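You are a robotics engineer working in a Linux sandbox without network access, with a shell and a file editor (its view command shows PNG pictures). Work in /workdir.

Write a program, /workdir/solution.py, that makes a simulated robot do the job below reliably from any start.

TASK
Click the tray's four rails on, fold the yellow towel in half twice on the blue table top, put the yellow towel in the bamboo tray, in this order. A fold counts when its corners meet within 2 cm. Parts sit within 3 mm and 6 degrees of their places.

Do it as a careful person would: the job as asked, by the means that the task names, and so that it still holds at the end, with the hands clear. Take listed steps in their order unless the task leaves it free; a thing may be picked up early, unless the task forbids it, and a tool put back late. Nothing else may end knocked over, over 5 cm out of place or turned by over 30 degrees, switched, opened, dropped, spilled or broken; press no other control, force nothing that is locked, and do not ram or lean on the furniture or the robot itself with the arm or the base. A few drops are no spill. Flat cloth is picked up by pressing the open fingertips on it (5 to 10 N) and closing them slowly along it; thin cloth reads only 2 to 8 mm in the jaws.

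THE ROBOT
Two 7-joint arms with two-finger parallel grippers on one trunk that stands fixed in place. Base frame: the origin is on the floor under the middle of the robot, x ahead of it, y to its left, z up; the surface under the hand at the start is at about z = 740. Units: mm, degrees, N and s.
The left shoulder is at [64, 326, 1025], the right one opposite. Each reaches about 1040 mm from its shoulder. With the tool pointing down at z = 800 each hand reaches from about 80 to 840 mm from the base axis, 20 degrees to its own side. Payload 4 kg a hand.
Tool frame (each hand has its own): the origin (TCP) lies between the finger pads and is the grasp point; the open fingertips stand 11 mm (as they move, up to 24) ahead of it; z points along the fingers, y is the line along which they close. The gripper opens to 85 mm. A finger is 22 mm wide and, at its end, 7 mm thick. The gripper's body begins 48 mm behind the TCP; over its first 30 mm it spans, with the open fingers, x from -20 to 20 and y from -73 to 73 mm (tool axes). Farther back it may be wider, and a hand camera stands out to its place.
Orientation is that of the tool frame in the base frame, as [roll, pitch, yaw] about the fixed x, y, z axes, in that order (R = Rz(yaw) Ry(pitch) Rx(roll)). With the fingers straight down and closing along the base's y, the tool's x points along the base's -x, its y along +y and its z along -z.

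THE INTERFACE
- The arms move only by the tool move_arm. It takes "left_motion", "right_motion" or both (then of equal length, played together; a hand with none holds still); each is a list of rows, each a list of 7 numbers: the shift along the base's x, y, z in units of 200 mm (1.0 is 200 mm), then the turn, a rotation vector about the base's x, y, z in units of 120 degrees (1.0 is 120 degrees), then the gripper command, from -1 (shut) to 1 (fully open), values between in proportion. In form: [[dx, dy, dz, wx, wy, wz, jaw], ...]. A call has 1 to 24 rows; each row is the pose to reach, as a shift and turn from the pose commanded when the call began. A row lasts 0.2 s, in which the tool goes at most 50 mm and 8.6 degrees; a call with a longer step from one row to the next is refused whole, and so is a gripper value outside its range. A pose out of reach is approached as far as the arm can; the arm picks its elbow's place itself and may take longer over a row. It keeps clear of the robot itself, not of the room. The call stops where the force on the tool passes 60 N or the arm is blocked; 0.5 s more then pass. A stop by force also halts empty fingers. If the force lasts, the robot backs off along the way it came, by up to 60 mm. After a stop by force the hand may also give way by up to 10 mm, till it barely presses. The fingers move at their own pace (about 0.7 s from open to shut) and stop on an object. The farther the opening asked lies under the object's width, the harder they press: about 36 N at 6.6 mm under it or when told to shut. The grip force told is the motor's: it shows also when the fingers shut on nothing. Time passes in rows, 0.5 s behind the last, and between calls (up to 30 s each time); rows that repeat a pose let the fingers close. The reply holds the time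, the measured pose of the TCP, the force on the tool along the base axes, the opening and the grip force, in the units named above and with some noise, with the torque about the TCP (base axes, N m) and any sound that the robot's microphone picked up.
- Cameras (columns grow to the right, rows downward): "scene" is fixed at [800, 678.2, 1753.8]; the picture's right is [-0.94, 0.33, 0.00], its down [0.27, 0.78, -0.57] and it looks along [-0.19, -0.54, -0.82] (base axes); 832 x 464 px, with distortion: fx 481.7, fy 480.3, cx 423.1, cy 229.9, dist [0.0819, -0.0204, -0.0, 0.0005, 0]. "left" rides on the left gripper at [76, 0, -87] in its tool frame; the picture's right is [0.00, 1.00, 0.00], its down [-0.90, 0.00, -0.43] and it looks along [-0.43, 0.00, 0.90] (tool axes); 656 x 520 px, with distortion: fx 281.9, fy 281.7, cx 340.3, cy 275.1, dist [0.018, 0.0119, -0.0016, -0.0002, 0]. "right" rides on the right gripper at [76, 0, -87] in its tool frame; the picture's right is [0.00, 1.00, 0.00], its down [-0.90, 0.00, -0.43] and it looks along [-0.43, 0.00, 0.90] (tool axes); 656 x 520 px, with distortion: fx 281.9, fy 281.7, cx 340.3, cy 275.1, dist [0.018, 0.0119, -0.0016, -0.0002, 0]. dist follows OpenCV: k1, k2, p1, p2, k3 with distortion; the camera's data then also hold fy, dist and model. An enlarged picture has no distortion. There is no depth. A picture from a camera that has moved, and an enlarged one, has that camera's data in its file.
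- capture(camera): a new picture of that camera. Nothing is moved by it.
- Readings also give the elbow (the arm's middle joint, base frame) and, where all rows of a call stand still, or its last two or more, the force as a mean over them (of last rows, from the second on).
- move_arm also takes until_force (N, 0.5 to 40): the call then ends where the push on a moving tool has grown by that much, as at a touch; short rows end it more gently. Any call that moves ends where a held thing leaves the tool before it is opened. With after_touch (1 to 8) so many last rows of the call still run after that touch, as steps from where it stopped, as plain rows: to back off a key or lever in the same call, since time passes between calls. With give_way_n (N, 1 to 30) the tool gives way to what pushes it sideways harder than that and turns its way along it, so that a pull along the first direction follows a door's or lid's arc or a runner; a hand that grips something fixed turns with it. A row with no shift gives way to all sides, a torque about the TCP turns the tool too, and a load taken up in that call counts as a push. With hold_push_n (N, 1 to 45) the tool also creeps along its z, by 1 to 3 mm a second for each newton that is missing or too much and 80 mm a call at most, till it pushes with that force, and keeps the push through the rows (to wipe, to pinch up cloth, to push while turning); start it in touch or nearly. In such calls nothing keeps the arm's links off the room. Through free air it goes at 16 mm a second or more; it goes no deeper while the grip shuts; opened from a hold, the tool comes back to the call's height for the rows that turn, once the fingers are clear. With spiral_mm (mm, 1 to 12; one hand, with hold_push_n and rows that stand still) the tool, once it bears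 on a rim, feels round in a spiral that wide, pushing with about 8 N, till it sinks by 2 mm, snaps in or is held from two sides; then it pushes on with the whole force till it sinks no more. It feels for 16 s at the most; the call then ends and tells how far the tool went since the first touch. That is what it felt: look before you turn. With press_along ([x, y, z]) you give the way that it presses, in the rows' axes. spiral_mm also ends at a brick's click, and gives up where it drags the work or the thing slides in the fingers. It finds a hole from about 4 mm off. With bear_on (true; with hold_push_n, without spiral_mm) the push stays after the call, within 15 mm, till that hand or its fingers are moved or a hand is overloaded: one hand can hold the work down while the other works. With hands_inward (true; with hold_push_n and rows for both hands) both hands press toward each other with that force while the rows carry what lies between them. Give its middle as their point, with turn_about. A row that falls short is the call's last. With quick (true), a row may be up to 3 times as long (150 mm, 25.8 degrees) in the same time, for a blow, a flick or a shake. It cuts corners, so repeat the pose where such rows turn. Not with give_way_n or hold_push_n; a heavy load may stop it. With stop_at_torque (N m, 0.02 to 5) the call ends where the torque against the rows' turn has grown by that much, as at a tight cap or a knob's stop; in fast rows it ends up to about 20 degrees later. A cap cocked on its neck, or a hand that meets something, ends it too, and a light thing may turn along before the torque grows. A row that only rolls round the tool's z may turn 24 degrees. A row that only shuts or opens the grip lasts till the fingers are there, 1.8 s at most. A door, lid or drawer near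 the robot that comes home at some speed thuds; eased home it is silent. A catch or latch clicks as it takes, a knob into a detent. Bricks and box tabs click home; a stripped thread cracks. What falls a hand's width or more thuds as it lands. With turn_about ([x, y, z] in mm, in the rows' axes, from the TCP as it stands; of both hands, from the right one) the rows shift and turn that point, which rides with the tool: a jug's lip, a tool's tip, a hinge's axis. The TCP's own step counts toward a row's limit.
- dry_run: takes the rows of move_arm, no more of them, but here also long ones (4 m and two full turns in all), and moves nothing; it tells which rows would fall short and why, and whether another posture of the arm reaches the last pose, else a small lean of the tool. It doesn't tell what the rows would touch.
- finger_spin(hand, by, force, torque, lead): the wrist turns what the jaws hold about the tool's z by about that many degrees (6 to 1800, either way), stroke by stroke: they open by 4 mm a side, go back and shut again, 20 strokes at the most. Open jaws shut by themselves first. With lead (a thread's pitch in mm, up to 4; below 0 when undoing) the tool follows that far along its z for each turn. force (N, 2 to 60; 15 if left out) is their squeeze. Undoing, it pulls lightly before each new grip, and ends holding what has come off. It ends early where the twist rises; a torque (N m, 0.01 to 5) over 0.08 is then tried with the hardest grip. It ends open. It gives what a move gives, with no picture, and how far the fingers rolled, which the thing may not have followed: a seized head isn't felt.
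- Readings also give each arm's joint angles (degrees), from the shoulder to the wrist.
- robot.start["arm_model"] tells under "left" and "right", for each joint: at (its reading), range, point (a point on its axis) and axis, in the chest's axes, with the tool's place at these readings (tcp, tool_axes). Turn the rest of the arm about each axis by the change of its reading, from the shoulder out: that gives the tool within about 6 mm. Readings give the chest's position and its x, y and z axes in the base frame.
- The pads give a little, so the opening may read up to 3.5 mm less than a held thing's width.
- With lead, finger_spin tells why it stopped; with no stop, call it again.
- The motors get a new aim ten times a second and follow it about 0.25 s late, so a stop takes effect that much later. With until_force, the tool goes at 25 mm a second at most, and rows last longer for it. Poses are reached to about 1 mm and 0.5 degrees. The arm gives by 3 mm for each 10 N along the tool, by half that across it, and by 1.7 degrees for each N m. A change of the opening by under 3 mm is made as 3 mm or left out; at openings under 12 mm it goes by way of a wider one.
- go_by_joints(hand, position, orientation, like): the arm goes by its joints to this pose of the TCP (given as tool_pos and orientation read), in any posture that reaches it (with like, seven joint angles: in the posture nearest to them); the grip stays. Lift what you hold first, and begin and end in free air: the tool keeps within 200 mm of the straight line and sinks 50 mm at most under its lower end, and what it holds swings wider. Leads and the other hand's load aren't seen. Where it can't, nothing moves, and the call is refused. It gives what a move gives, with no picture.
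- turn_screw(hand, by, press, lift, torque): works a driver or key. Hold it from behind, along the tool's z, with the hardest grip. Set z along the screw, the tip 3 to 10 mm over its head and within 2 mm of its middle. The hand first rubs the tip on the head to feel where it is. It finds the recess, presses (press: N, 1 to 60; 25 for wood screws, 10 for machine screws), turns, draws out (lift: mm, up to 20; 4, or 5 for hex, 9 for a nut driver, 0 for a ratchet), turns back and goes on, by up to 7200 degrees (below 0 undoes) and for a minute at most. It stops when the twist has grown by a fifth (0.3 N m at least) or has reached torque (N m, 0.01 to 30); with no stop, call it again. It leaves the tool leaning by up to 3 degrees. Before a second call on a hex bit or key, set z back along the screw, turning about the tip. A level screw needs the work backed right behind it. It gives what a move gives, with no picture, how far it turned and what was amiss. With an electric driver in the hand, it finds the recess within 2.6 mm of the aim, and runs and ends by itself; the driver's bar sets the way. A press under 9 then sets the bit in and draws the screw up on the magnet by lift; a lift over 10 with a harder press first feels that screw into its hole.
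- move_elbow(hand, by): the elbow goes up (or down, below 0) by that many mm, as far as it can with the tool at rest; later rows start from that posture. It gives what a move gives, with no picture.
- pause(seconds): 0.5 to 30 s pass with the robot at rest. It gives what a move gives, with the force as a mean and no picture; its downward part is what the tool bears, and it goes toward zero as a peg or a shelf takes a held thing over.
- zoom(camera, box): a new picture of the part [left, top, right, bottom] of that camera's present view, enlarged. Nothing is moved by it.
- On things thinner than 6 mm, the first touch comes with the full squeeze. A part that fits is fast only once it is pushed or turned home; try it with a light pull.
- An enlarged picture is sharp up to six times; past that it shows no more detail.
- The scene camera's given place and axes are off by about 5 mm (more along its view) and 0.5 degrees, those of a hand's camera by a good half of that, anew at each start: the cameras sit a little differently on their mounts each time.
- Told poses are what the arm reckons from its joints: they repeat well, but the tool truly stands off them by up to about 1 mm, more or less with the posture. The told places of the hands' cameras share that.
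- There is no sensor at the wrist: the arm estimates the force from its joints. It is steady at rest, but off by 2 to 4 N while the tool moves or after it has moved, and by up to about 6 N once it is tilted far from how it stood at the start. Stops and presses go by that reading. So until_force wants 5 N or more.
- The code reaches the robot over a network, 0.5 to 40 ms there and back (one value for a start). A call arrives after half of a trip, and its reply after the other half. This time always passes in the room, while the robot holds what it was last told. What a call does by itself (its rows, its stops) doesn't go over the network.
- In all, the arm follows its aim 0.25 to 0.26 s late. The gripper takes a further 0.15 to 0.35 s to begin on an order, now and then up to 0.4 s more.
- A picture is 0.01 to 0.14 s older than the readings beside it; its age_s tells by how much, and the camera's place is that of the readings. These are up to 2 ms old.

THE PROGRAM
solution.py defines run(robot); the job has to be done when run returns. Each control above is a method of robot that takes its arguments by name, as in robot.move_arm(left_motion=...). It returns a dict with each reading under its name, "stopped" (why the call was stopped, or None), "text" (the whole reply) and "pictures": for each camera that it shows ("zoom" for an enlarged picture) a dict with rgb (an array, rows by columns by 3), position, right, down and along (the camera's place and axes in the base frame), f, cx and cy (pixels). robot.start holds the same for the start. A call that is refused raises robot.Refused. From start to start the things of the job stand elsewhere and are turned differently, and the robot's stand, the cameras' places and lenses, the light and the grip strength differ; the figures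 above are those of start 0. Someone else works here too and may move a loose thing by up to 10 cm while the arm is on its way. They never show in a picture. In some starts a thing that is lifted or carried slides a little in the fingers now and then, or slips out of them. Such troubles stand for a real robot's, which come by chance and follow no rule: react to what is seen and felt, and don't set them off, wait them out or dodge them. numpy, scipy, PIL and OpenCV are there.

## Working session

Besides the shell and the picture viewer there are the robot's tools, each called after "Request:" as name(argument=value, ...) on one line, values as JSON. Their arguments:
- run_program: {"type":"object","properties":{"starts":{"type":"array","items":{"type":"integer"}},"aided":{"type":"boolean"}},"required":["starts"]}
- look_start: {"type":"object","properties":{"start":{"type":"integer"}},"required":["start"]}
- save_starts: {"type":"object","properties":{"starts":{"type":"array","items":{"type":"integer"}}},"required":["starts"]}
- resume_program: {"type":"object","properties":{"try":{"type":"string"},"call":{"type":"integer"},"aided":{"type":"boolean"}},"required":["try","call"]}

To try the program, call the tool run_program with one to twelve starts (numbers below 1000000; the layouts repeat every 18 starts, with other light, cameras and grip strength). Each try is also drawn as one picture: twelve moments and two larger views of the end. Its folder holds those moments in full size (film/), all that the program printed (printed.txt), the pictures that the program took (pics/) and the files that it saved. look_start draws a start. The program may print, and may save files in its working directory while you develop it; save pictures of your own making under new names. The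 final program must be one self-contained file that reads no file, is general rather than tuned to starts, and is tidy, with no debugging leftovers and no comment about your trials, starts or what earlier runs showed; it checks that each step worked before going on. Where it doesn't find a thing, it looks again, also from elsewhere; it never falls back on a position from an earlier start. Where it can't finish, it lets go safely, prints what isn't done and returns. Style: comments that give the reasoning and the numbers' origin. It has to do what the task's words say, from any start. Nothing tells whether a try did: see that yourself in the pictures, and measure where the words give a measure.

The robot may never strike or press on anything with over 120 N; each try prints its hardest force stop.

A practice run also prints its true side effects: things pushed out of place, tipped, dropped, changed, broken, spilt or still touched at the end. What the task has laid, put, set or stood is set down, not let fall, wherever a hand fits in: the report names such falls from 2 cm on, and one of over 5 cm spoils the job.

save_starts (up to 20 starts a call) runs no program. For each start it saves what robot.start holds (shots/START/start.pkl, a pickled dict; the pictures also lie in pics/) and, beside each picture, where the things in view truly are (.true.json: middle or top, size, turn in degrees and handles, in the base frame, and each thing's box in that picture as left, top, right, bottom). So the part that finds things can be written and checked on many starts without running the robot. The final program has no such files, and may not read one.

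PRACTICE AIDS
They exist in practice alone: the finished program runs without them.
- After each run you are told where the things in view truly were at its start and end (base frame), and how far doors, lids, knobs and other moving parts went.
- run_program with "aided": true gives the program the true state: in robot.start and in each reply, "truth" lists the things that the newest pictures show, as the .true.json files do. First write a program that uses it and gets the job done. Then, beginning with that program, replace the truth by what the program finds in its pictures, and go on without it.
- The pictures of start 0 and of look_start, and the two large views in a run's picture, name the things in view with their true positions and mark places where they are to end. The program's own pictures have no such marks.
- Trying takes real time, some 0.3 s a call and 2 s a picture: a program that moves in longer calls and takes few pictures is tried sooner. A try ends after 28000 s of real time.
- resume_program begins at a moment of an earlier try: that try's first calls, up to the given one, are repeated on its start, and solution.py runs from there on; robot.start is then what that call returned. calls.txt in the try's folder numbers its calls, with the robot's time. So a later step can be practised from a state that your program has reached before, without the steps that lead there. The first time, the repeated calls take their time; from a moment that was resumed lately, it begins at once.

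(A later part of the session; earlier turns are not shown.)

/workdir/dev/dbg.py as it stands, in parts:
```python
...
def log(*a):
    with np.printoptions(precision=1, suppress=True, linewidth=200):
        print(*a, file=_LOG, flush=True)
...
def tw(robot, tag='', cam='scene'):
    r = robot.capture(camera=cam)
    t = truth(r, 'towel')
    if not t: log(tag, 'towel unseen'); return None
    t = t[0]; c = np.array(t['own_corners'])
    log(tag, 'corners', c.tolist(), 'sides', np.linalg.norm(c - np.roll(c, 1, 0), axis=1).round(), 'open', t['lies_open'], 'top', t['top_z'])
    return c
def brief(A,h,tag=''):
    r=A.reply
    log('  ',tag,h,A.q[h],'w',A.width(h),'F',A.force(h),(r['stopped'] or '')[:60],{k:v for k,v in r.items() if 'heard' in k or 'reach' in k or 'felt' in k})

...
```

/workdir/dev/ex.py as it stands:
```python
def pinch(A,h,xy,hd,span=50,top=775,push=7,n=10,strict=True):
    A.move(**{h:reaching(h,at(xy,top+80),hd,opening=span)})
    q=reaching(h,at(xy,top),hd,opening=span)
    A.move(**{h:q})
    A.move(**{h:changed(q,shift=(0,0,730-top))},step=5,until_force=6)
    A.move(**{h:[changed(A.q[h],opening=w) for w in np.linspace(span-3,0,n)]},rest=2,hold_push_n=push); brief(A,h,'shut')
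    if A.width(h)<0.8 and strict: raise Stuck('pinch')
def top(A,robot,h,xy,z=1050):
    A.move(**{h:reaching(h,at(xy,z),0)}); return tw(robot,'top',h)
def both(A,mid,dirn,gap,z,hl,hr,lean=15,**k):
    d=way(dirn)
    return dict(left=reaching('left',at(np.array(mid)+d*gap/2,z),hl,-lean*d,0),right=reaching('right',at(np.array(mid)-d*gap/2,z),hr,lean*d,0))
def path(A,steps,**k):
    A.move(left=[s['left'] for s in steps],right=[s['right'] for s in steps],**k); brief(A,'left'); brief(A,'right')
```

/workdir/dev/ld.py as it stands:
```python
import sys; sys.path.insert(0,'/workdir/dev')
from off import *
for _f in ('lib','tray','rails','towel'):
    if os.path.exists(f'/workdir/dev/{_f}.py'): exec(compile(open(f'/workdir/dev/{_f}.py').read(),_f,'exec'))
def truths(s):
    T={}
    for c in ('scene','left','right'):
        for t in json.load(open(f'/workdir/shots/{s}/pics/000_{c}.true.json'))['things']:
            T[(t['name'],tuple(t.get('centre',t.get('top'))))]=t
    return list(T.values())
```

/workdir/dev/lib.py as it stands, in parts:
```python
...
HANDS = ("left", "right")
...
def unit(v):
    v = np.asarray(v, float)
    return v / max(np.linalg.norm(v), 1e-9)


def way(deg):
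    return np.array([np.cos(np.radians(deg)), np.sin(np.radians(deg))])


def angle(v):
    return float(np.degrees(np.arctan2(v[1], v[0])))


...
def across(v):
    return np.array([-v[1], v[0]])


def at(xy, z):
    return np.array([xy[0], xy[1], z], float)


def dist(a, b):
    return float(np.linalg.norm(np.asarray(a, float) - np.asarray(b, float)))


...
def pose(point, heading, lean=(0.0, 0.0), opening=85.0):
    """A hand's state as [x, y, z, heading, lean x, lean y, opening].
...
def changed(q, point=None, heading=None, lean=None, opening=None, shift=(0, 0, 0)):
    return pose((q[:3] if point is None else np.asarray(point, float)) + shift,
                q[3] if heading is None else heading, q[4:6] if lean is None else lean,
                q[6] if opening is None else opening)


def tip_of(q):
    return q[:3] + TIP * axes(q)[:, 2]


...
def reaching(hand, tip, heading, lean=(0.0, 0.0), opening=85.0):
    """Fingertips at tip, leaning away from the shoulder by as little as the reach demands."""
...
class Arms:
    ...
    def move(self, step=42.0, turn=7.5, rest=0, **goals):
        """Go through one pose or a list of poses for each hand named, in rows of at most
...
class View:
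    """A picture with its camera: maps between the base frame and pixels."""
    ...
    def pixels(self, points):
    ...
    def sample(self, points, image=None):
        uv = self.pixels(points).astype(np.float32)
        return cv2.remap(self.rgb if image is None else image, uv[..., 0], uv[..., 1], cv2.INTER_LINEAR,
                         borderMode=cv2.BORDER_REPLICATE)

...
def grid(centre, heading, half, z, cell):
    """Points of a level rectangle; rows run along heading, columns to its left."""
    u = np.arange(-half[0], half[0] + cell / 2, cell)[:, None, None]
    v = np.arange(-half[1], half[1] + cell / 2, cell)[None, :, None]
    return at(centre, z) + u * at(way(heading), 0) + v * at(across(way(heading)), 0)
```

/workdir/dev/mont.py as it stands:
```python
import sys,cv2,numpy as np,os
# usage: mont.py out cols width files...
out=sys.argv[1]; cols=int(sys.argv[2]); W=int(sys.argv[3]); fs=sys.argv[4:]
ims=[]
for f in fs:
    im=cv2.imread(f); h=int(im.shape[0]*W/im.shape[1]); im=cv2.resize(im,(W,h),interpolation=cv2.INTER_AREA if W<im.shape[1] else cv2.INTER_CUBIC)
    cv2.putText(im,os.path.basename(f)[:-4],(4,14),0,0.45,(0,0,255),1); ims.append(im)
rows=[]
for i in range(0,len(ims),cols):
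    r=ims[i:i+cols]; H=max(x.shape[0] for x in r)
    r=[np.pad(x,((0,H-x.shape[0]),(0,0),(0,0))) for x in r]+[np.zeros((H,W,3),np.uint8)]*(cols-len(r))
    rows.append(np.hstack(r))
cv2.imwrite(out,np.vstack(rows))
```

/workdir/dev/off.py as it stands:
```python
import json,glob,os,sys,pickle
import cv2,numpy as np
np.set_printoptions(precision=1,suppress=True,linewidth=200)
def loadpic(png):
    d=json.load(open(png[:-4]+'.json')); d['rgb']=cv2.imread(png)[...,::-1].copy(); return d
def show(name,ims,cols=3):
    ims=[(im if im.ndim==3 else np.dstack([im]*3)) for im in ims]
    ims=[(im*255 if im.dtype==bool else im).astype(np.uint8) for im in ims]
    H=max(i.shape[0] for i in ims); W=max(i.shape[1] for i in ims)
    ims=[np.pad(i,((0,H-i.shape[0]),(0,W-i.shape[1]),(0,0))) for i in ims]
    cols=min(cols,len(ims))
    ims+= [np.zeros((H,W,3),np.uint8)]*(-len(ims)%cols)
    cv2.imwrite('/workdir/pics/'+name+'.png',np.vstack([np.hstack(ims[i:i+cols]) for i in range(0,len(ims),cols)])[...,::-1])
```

```bash
cd /workdir; cat >> dev/ex.py <<'E'
def zoom_at(robot,view,point,mm=120,cam='scene'):
    u,v=view.pixels(np.array(point,float)); r=mm*view.K[0,0]/dist(point,view.place)
    return robot.zoom(camera=cam,box=[int(u-r),int(v-r*.7),int(u+r),int(v+r*.7)])
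def pinch2(A,G,H,span=50,top=765,push=7,n=10):
    hs=list(G)
    A.move(**{h:reaching(h,at(G[h],top+80),H[h],opening=span) for h in hs})
    q={h:reaching(h,at(G[h],top-10),H[h],opening=span) for h in hs}
    A.move(**q)
    for h in hs:
        A.move(**{h:changed(q[h],shift=(0,0,730-top))},step=5,until_force=6)
        A.move(**{h:[changed(A.q[h],opening=w) for w in np.linspace(span-3,0,n)]},rest=2,hold_push_n=push); brief(A,h,'shut')
def unpinch(A,h,span=50,push=5,n=10):
    A.move(**{h:changed(A.q[h],shift=(0,0,-25))},step=5,until_force=5); brief(A,h,'touch')
    A.move(**{h:[changed(A.q[h],opening=w) for w in np.linspace(4,span,n)]},rest=2,hold_push_n=push); brief(A,h,'opened')
    A.move(**{h:changed(A.q[h],shift=(0,0,60))})
E
cat > dev/e9.py <<'E'
def run(robot):
    A = Arms(robot); A.q['right'][3]=0; A.q['left'][3]=0
    r=robot.capture(camera='scene'); S=View(r['pictures']['scene'])
    c=tw(robot,'start','left')
    L,R=c[0,:2],c[1,:2]; e=unit(L-R); n=-across(e)
    G=dict(left=L-22*e+26*n,right=R+22*e+26*n); H=dict(left=angle(e),right=angle(-e))
    pinch2(A,G,H); tw(robot,'pinched'); robot.capture(camera='left'); robot.capture(camera='right')
    gap=dist(G['left'],G['right'])+4; y=180
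    P=lambda x,z,lean=0: both(A,[x,y],90,gap,z,90,-90,lean)
    path(A,[P(560,900),P(690,1075)],step=25); tw(robot,'hang'); robot.capture(camera='left')
    path(A,[P(700,1040),P(400,752)],step=20); tw(robot,'laid')
    robot.capture(camera='left'); robot.capture(camera='right')
    for h in HANDS: unpinch(A,h)
    A.move(right=pose([450,-280,1020],0))
    c=top(A,robot,'left',[540,170])
E
cat dev/lib.py dev/tray.py dev/dbg.py dev/ex.py dev/e9.py > solution.py
```

```text
(no output)
```

Request:
resume_program(try="013_start0", call=157, aided=true)

```text
start 0: the program ran to its end; ended at 340 s after 28 calls; force stops 0; side effects: none; picture: runs/014_start0/film.png
truly, at the start (base frame, mm): bamboo tray middle [610.0, -247.0, 758.0], turned 133.0 degrees; long tray rail middle [459.0, 405.0, 747.0], turned 127.0 degrees; long tray rail middle [460.0, 184.0, 747.0], turned -9.0 degrees; short tray rail middle [704.0, 421.0, 747.0], turned 152.0 degrees; short tray rail middle [584.0, 247.0, 747.0], turned -49.0 degrees; yellow towel middle [619.0, 59.0, 760.0], its own corners [[558.0, 159.0, 741.0], [555.0, 16.0, 741.0], [733.0, -3.0, 741.0], [679.0, 187.0, 741.0]], 22% lying open; blue table top top [670.0, 35.0, 740.0], turned 90.0 degrees; bamboo tray top [610.0, -247.0, 748.0], turned -47.0 degrees; cutlery divider middle [475.0, 610.0, 795.0], turned -90.0 degrees; cutlery divider middle [511.0, 610.0, 795.0], turned -90.0 degrees; divider packing middle [493.0, 610.0, 752.0], turned -90.0 degrees; drain bung middle [413.0, 610.0, 751.0], turned -90.0 degrees
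truly, at the end (base frame, mm): bamboo tray middle [611.0, -247.0, 758.0], turned 133.0 degrees; long tray rail middle [684.0, -324.0, 789.0], turned 133.0 degrees; long tray rail middle [539.0, -169.0, 779.0], turned 133.0 degrees; short tray rail middle [506.0, -344.0, 780.0], turned -47.0 degrees; short tray rail middle [716.0, -149.0, 779.0], turned -47.0 degrees; yellow towel middle [511.0, 189.0, 743.0], its own corners [[366.0, 413.0, 741.0], [378.0, -21.0, 741.0], [651.0, -45.0, 741.0], [662.0, 402.0, 757.0]], 90% lying open; blue table top top [670.0, 35.0, 740.0], turned 90.0 degrees; bamboo tray top [611.0, -247.0, 748.0], turned -47.0 degrees
```

```bash
cd /workdir; cat runs/014_start0/log.txt; python3 dev/mont.py pics/m.png 3 600 runs/014_start0/pics/*.png
```

```text
start corners [[469.0, 406.0, 741.0], [480.0, -45.0, 741.0], [738.0, -39.0, 741.0], [742.0, 394.0, 742.0]] sides [273. 451. 258. 433.] open 0.88 top 771.0
   shut left [497.  384.9 765.6  91.3   0.5   0.1   0. ] w 2.9 F [-1.3  0.   7. ]  {}
   shut right [506.8 -21.8 765.6 -88.5   0.5   0.1   0. ] w 2.2 F [0.4 1.9 7. ]  {}
pinched corners [[496.0, 406.0, 743.0], [488.0, -32.0, 741.0], [752.0, -42.0, 741.0], [756.0, 405.0, 757.0]] sides [260. 438. 264. 447.] open 0.92 top 760.0
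    left [ 687.6  385.6 1098.3   90.     7.6    0.8    0. ] w 2.9 F [-0.6  0.8 -0.6]  {}
    right [ 681.7  -29.9 1092.4  -90.2   15.8    7.7    0. ] w 2.2 F [-0.7 -1.9 -1.2]  {}
hang corners [[690.0, 407.0, 1075.0], [692.0, -21.0, 1039.0], [709.0, -43.0, 820.0], [735.0, 390.0, 819.0]] sides [260. 430. 221. 434.] open 0.17 top 1088.0
    left [399.8 385.9 775.7  90.1  -0.2   0.1   0. ] w 2.9 F [-0.2  1.6 -1.7]  {}
    right [400.2 -26.  775.5 -89.9   0.1   0.3   0. ] w 2.2 F [-0.6 -2.  -0.4]  {}
laid corners [[399.0, 407.0, 753.0], [406.0, -20.0, 741.0], [651.0, -45.0, 741.0], [661.0, 403.0, 757.0]] sides [262. 427. 246. 448.] open 0.86 top 767.0
   touch left [400.5 386.1 765.9  90.   -0.2   0.1   0. ] w 2.9 F [-0.8 -0.6  1. ] stopped in row 4 (left hand): the force on the tool changed  {}
   opened left [400.4 385.7 762.6  89.9  -0.1   0.2  50. ] w 50.4 F [-2.2  2.6  4.4]  {}
   touch right [400.8 -26.2 766.4 -89.9   0.1   0.3   0. ] w 2.2 F [-1.5 -0.2 -0.5] stopped in row 4 (right hand): the force on the tool changed {}
   opened right [400.4 -25.7 762.4 -89.9  -0.    0.6  50. ] w 50.4 F [-2.  -1.8  5.7]  {}
top corners [[366.0, 413.0, 741.0], [378.0, -21.0, 741.0], [651.0, -45.0, 741.0], [662.0, 402.0, 757.0]] sides [297. 434. 274. 447.] open 0.9 top 760.0
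```

View /workdir/pics/m.png

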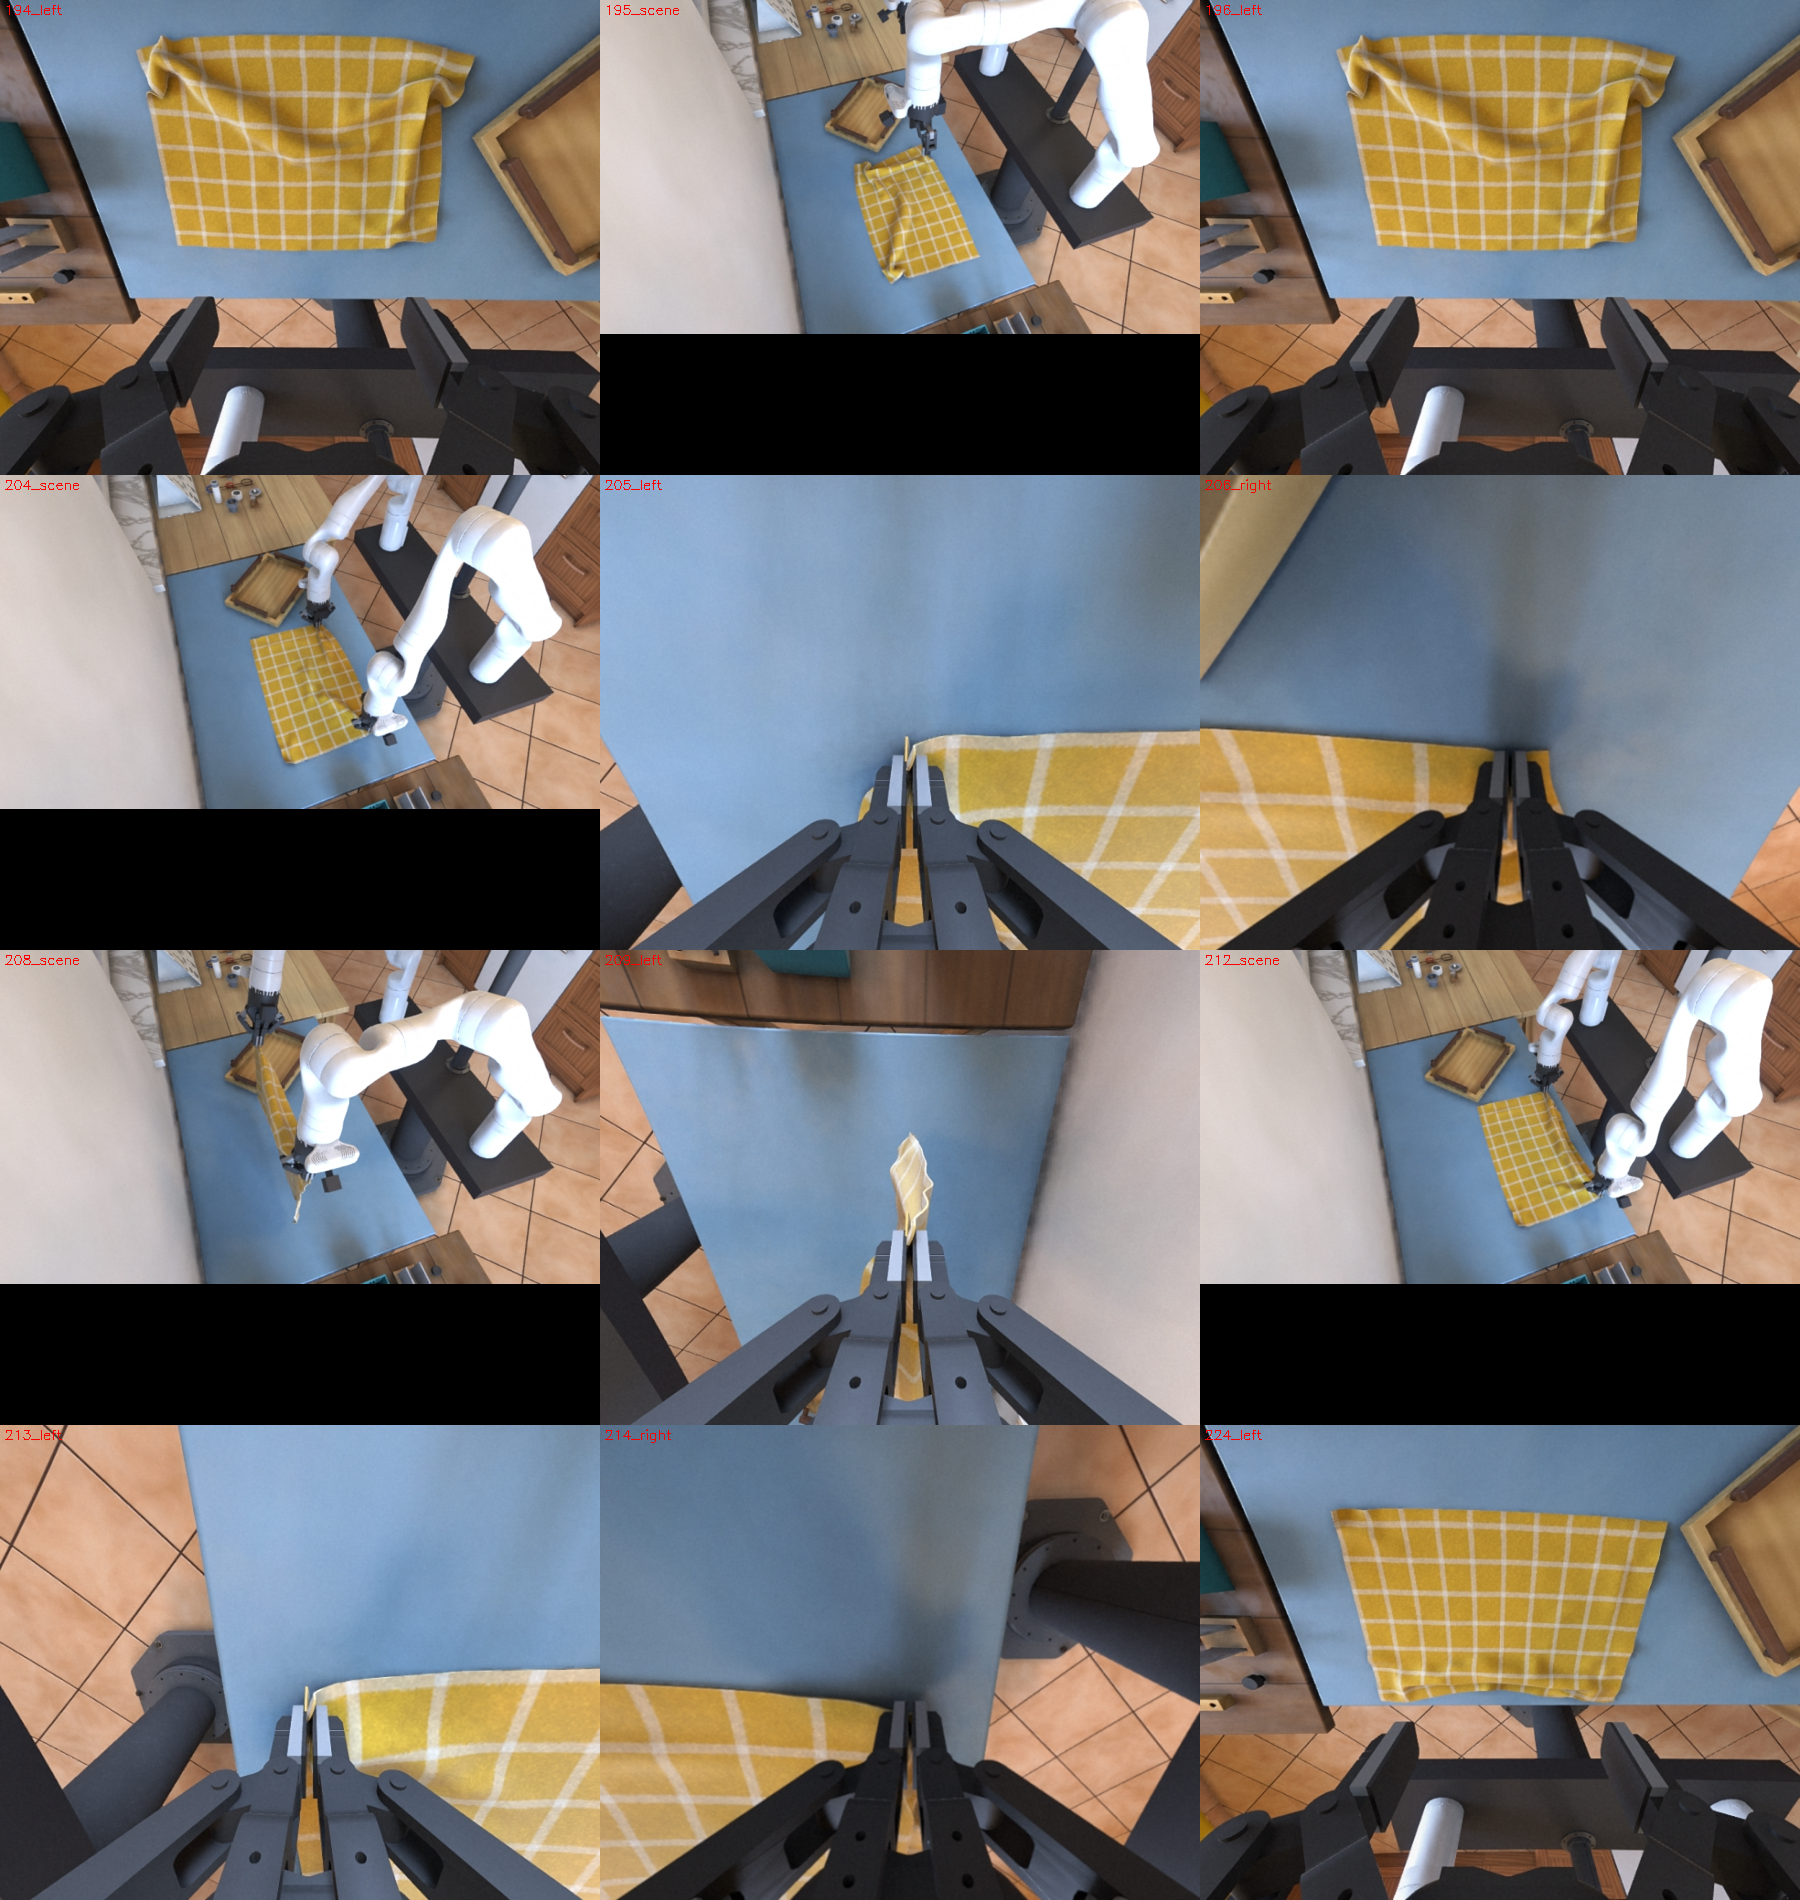

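```bash
cd /workdir; cat > dev/ortho.py <<'E'
import sys
exec(open('/workdir/dev/ld.py').read())
def ortho(png,c=(540,180),half=(230,300),cell=0.6,z=742):
    v=View(loadpic(png)); g=grid(np.array(c,float),180,half,z,cell)[:, :]
    return v.sample(g)
if __name__=='__main__':
    c=(float(sys.argv[1]),float(sys.argv[2]))
    show('o',[ortho(p,c,cell=0.6 if len(sys.argv)<6 else 0.9) for p in sys.argv[3:]],2)
E
python3 dev/ortho.py 560 180 runs/014_start0/pics/194_left.png runs/014_start0/pics/224_left.png
```

```text
(no output)
```

View /workdir/pics/o.png

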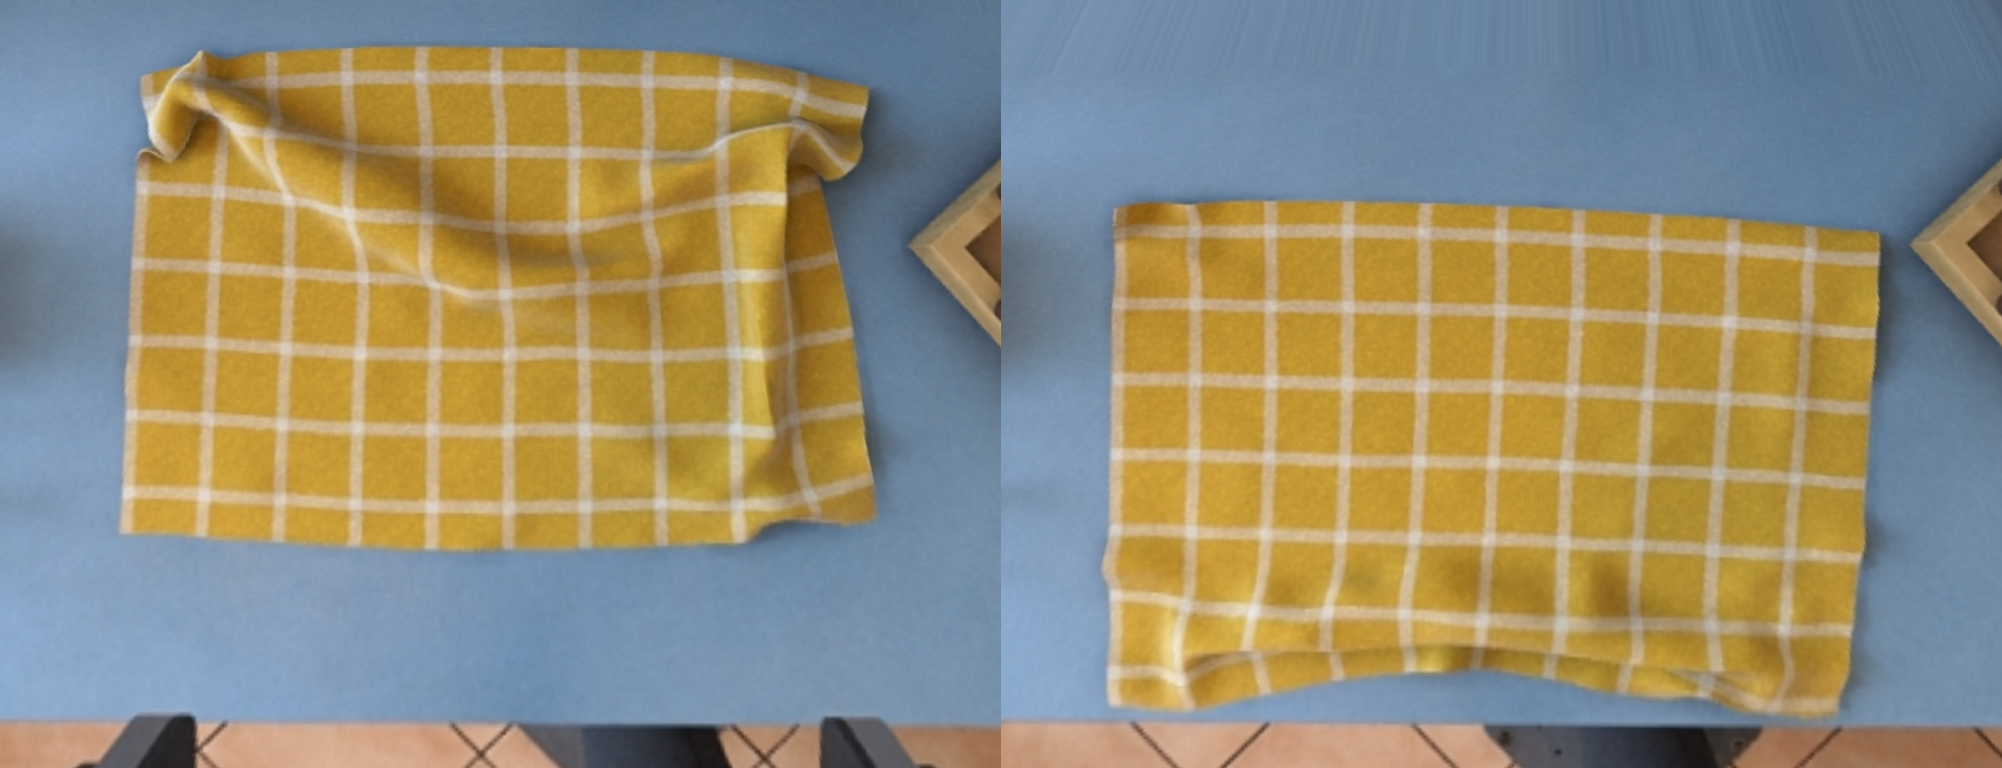

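```bash
cd /workdir; tail -3 runs/014_start0/calls.txt; cat >> dev/ex.py <<'E'
def taut(A,N=5):
    d=unit(A.q['left'][:3]-A.q['right'][:3])
    A.move(left=changed(A.q['left'],shift=20*d),right=changed(A.q['right'],shift=-20*d),step=1.5,until_force=N); brief(A,'left','taut'); brief(A,'right','taut')
    return dist(tip_of(A.q['left']),tip_of(A.q['right']))
def unpinch2(A,span=50,push=5,n=10):
    for h in HANDS: A.move(**{h:changed(A.q[h],shift=(0,0,-25))},step=5,until_force=5)
    A.move(**{h:[changed(A.q[h],opening=w) for w in np.linspace(4,span,n)] for h in HANDS},rest=2,hold_push_n=push); brief(A,'left','opened'); brief(A,'right','opened')
    A.move(**{h:changed(A.q[h],shift=(0,0,60)) for h in HANDS})
E
cat > dev/e10.py <<'E'
def run(robot):
    A = Arms(robot); A.q['right'][3]=0; A.q['left'][3]=0
    c=tw(robot,'start','left')
    L,R=c[3,:2],c[2,:2]; e=unit(L-R); n=across(e)
    G=dict(left=L-22*e+26*n,right=R+22*e+26*n); H=dict(left=angle(e),right=angle(-e))
    pinch2(A,G,H); tw(robot,'pinched'); robot.capture(camera='left'); robot.capture(camera='right')
    gap=dist(G['left'],G['right']); y=180
    P=lambda x,z,lean=0: both(A,[x,y],90,gap,z,90,-90,lean)
    path(A,[P(600,900),P(620,1060)],step=25); tw(robot,'hang')
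    log(gap); gap=taut(A); log(gap); gap-=1.5
    tw(robot,'taut'); robot.capture(camera='left')
    path(A,[P(680,1030),P(500,870)],step=15); c=tw(robot,'half')
    robot.capture(camera='left'); robot.capture(camera='right')
    x=(c[0,0]+c[1,0])/2-26
    path(A,[P(x-70,810),P(x-20,775)],step=15); c=tw(robot,'near')
    robot.capture(camera='left'); robot.capture(camera='right')
    x=(c[0,0]+c[1,0])/2-26; y=(c[0,1]+c[1,1])/2
    path(A,[P(x,755)],step=10); c=tw(robot,'down')
    unpinch2(A)
    A.move(right=pose([450,-280,1020],0))
    c=top(A,robot,'left',[540,170])
E
cat dev/lib.py dev/tray.py dev/dbg.py dev/ex.py dev/e10.py > solution.py
```

```text
183 337.1 s move_arm
184 340.1 s move_arm
185 340.1 s capture
```

Request:
resume_program(try="014_start0", call=185, aided=true)

```text
start 0: the program ran to its end; ended at 398 s after 33 calls; force stops 0; side effects: none; picture: runs/015_start0/film.png
truly, at the start (base frame, mm): bamboo tray middle [610.0, -247.0, 758.0], turned 133.0 degrees; long tray rail middle [459.0, 405.0, 747.0], turned 127.0 degrees; long tray rail middle [460.0, 184.0, 747.0], turned -9.0 degrees; short tray rail middle [704.0, 421.0, 747.0], turned 152.0 degrees; short tray rail middle [584.0, 247.0, 747.0], turned -49.0 degrees; yellow towel middle [619.0, 59.0, 760.0], its own corners [[558.0, 159.0, 741.0], [555.0, 16.0, 741.0], [733.0, -3.0, 741.0], [679.0, 187.0, 741.0]], 22% lying open; blue table top top [670.0, 35.0, 740.0], turned 90.0 degrees; bamboo tray top [610.0, -247.0, 748.0], turned -47.0 degrees; cutlery divider middle [475.0, 610.0, 795.0], turned -90.0 degrees; cutlery divider middle [511.0, 610.0, 795.0], turned -90.0 degrees; divider packing middle [493.0, 610.0, 752.0], turned -90.0 degrees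; drain bung middle [413.0, 610.0, 751.0], turned -90.0 degrees
truly, at the end (base frame, mm): bamboo tray middle [611.0, -247.0, 758.0], turned 133.0 degrees; long tray rail middle [684.0, -324.0, 789.0], turned 133.0 degrees; long tray rail middle [539.0, -169.0, 779.0], turned 133.0 degrees; short tray rail middle [506.0, -344.0, 780.0], turned -47.0 degrees; short tray rail middle [716.0, -149.0, 779.0], turned -47.0 degrees; yellow towel middle [601.0, 200.0, 743.0], its own corners [[686.0, 424.0, 746.0], [674.0, -24.0, 752.0], [659.0, -30.0, 742.0], [671.0, 420.0, 758.0]], 51% lying open; blue table top top [670.0, 35.0, 740.0], turned 90.0 degrees; bamboo tray top [611.0, -247.0, 748.0], turned -47.0 degrees
```

```bash
cd /workdir; R=$(ls -d runs/* | tail -1); cat $R/log.txt; python3 dev/mont.py pics/m.png 4 480 $R/pics/*.png
```

```text
start corners [[366.0, 413.0, 741.0], [378.0, -21.0, 741.0], [651.0, -45.0, 741.0], [662.0, 402.0, 757.0]] sides [297. 434. 274. 447.] open 0.9 top 760.0
   shut left [636.3 380.4 765.6  88.8   0.3  -0.2   0. ] w 4.3 F [-1.2  1.1  6.3]  {}
   shut right [626.7 -21.6 765.4 -91.4   0.3   0.4   0. ] w 2.5 F [-1.5  1.   7.4]  {}
pinched corners [[380.0, 422.0, 741.0], [392.0, -27.0, 741.0], [627.0, -43.0, 741.0], [655.0, 396.0, 755.0]] sides [277. 449. 236. 440.] open 0.9 top 757.0
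    left [ 620.   381.8 1083.2   89.7   -0.1    0.2    0. ] w 2.5 F [-1.  -0.1 -1. ]  {}
    right [ 616.5  -24.3 1077.6  -90.1    4.9    2.6    0. ] w 2.5 F [-1.  -0.9 -0.2]  {}
hang corners [[606.0, 418.0, 795.0], [632.0, -30.0, 792.0], [620.0, -45.0, 1053.0], [643.0, 402.0, 1057.0]] sides [265. 449. 262. 448.] open 0.1 top 1074.0
403.1353262715886
   taut left [ 620.9  387.3 1083.    89.7   -0.1    0.     0. ] w 2.5 F [-1.4 -1.4 -0.5] stopped in row 8 (right hand): the force on the tool changed {}
   taut right [ 616.1  -30.  1078.3  -89.8    5.     3.     0. ] w 2.5 F [ 0.8  1.9 -0.9] stopped in row 8 (right hand): the force on the tool changed {}
416.0717512525115
taut corners [[618.0, 417.0, 795.0], [630.0, -29.0, 791.0], [620.0, -43.0, 1045.0], [644.0, 407.0, 1058.0]] sides [264. 446. 255. 451.] open 0.07 top 1074.0
    left [500.5 387.9 893.6  89.8   0.3   0.2   0. ] w 2.5 F [-0.1 -1.7 -0.4]  {}
    right [500.3 -27.2 894.3 -90.2   0.1  -0.    0. ] w 2.5 F [-0.8  2.4 -0.2]  {}
half corners [[660.0, 417.0, 748.0], [654.0, -35.0, 756.0], [502.0, -42.0, 862.0], [523.0, 408.0, 869.0]] sides [183. 452. 185. 451.] open 0.53 top 886.0
    left [610.4 387.5 798.4  90.2  -0.3  -0.2   0. ] w 2.5 F [-0.3 -1.8 -0.1]  {}
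    right [611.  -27.3 798.2 -90.2  -0.2   0.1   0. ] w 2.5 F [-0.9  3.3 -2.1]  {}
near corners [[660.0, 417.0, 748.0], [657.0, -35.0, 755.0], [612.0, -42.0, 766.0], [633.0, 407.0, 773.0]] sides [ 38. 452.  47. 450.] open 0.49 top 789.0
    left [632.8 397.9 779.7  90.1  -0.1   0.2   0. ] w 2.5 F [-2.  -1.8  0. ]  {}
    right [633.3 -16.8 779.2 -89.7  -0.1   0.1   0. ] w 2.5 F [-2.3  3.  -0.9]  {}
down corners [[675.0, 425.0, 749.0], [667.0, -24.0, 758.0], [634.0, -32.0, 746.0], [656.0, 417.0, 755.0]] sides [ 21. 449.  36. 450.] open 0.51 top 770.0
   opened left [633.5 398.1 763.7  90.2  -0.    0.1  50. ] w 49.7 F [-0.5  2.   5.8]  {}
   opened right [634.1 -17.2 763.  -89.9   0.2   0.2  50. ] w 50.0 F [-0.4  0.2  4.4]  {}
top corners [[686.0, 424.0, 746.0], [674.0, -24.0, 752.0], [659.0, -30.0, 742.0], [671.0, 420.0, 758.0]] sides [ 20. 448.  19. 450.] open 0.51 top 758.0
```

View /workdir/pics/m.png

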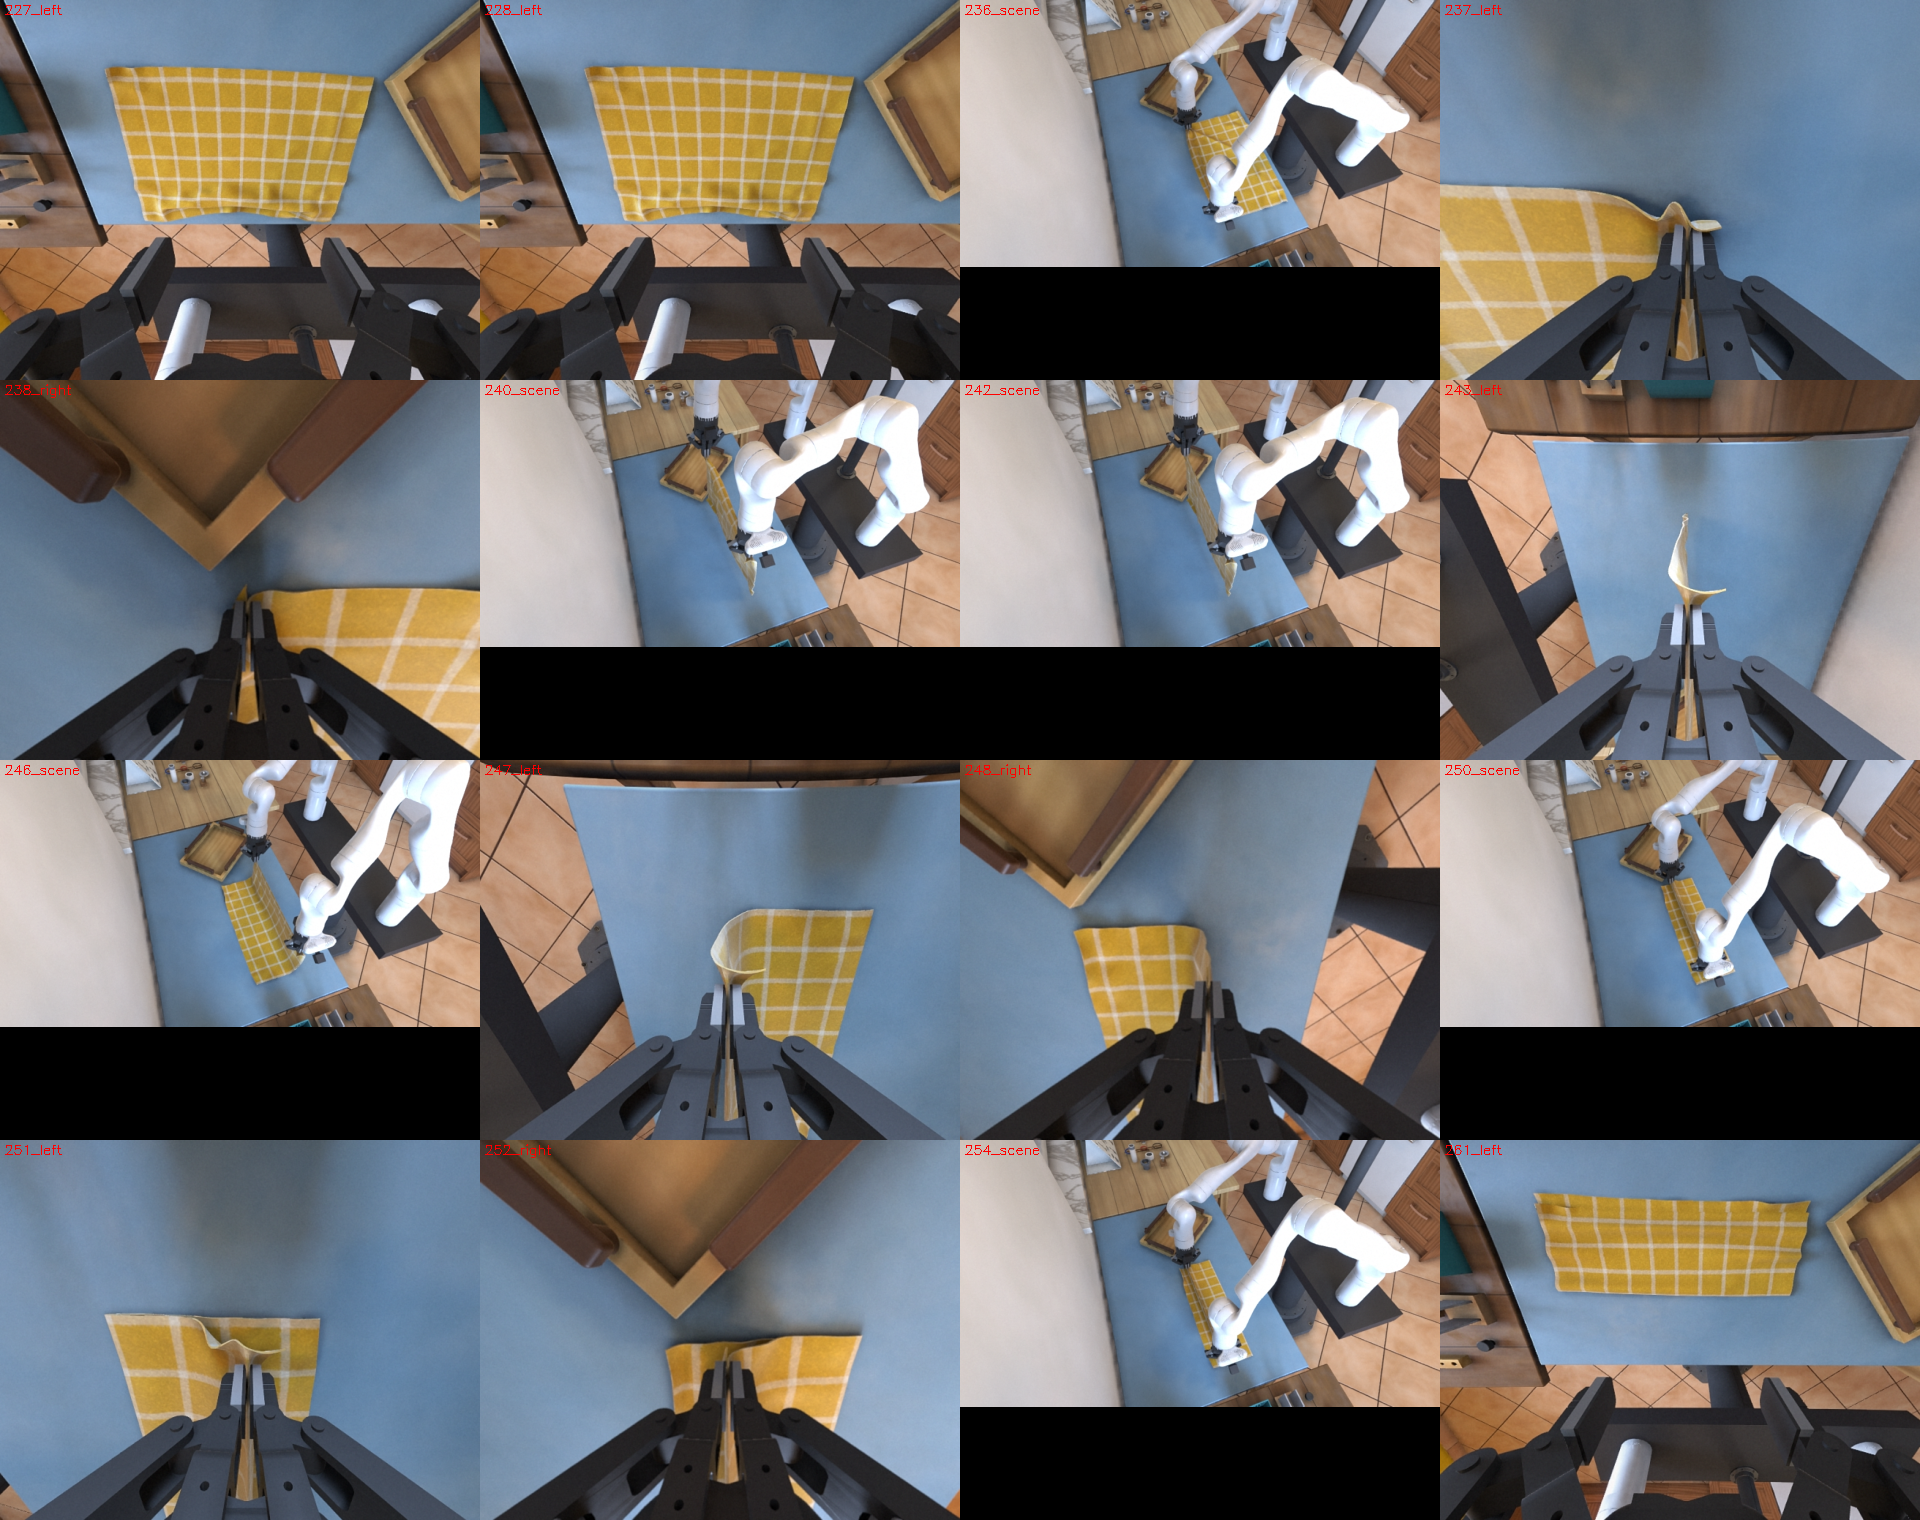

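```bash
cd /workdir; tail -2 runs/015_start0/calls.txt; cat > dev/e11.py <<'E'
def run(robot):
    A = Arms(robot); A.q['right'][3]=0; A.q['left'][3]=0
    r=robot.capture(camera='scene'); S=View(r['pictures']['scene'])
    c=tw(robot,'start','left')
    A.move(left=pose([450,400,1020],0))
    g=np.array([592,-30+26.]); h='right'
    pinch2(A,{h:g},{h:0}); tw(robot,'pinched'); robot.capture(camera=h)
    P=lambda y,z,x=560: reaching(h,[x,y,z],0,opening=0)
    A.move(right=[P(60,900,580),P(60,1050),P(0,1200)],step=25); brief(A,h); c=tw(robot,'hang'); zoom_at(robot,S,[560,0,950],300)
    L=tip_of(A.q[h])[2]-c[[0,3],2].mean(); log('L',L)
    A.move(right=[P(-20,745+L),P(-20+215,740+L-205)],step=15); c=tw(robot,'half'); robot.capture(camera=h)
    yh=c[[0,3],1].mean(); R=(L-26)/2; yc=yh+26+R-4
    A.move(right=[P(yc-R*np.cos(a),750+R*np.sin(a)) for a in np.radians([80,60,45,30])],step=15); c=tw(robot,'30'); robot.capture(camera=h)
    A.move(right=[P(yc-R*np.cos(a),750+R*np.sin(a)) for a in np.radians([15,3])],step=15); c=tw(robot,'down'); robot.capture(camera=h)
    unpinch(A,h)
    c=top(A,robot,h,[560,80],950); zoom_at(robot,S,[560,80,740],200)
    g=np.array([c[:,0].mean()-72,c[:,1].max()+26])
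    pinch2(A,{h:g},{h:0}); tw(robot,'pinched'); robot.capture(camera=h)
    A.move(right=[P(60,900),P(60,1030)],step=25); brief(A,h); c=tw(robot,'hang'); zoom_at(robot,S,[560,60,950],200)
    T=np.array([611,-247.]); d=way(43)
    Q=lambda s,z: reaching(h,at(T+s*d,z),133,opening=0)
    A.move(right=Q(110,1030),step=25); tw(robot,'over')
    A.move(right=[Q(115,748+190),Q(-85,765)],step=15); tw(robot,'in'); robot.capture(camera=h)
    unpinch(A,h)
    c=top(A,robot,h,T,950)
E
cat dev/lib.py dev/tray.py dev/dbg.py dev/ex.py dev/e11.py > solution.py
```

```text
217 397.9 s move_arm
218 397.9 s capture
```

Request:
resume_program(try="015_start0", call=218, aided=true)

```text
start 0: the program ran to its end; ended at 479 s after 49 calls; force stops 0; side effects: none; picture: runs/016_start0/film.png
truly, at the start (base frame, mm): bamboo tray middle [610.0, -247.0, 758.0], turned 133.0 degrees; long tray rail middle [459.0, 405.0, 747.0], turned 127.0 degrees; long tray rail middle [460.0, 184.0, 747.0], turned -9.0 degrees; short tray rail middle [704.0, 421.0, 747.0], turned 152.0 degrees; short tray rail middle [584.0, 247.0, 747.0], turned -49.0 degrees; yellow towel middle [619.0, 59.0, 760.0], its own corners [[558.0, 159.0, 741.0], [555.0, 16.0, 741.0], [733.0, -3.0, 741.0], [679.0, 187.0, 741.0]], 22% lying open; blue table top top [670.0, 35.0, 740.0], turned 90.0 degrees; bamboo tray top [610.0, -247.0, 748.0], turned -47.0 degrees; cutlery divider middle [475.0, 610.0, 795.0], turned -90.0 degrees; cutlery divider middle [511.0, 610.0, 795.0], turned -90.0 degrees; divider packing middle [493.0, 610.0, 752.0], turned -90.0 degrees; drain bung middle [413.0, 610.0, 751.0], turned -90.0 degrees
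truly, at the end (base frame, mm): bamboo tray middle [611.0, -247.0, 758.0], turned 133.0 degrees; long tray rail middle [684.0, -324.0, 789.0], turned 133.0 degrees; long tray rail middle [539.0, -169.0, 779.0], turned 133.0 degrees; short tray rail middle [506.0, -344.0, 780.0], turned -47.0 degrees; short tray rail middle [716.0, -149.0, 779.0], turned -47.0 degrees; yellow towel middle [587.0, -255.0, 768.0], its own corners [[587.0, -174.0, 781.0], [570.0, -202.0, 797.0], [578.0, -204.0, 805.0], [583.0, -165.0, 758.0]], 14% lying open; blue table top top [670.0, 35.0, 740.0], turned 90.0 degrees; bamboo tray top [611.0, -247.0, 748.0], turned -47.0 degrees; cutlery divider middle [475.0, 610.0, 795.0], turned -90.0 degrees; cutlery divider middle [511.0, 610.0, 795.0], turned -90.0 degrees; drain bung middle [413.0, 610.0, 751.0], turned -90.0 degrees; divider packing middle [493.0, 610.0, 752.0], turned -90.0 degrees; cutlery holder middle [608.0, 610.0, 784.0], turned -90.0 degrees; prong packing middle [563.0, 695.0, 753.0], turned -90.0 degrees
```

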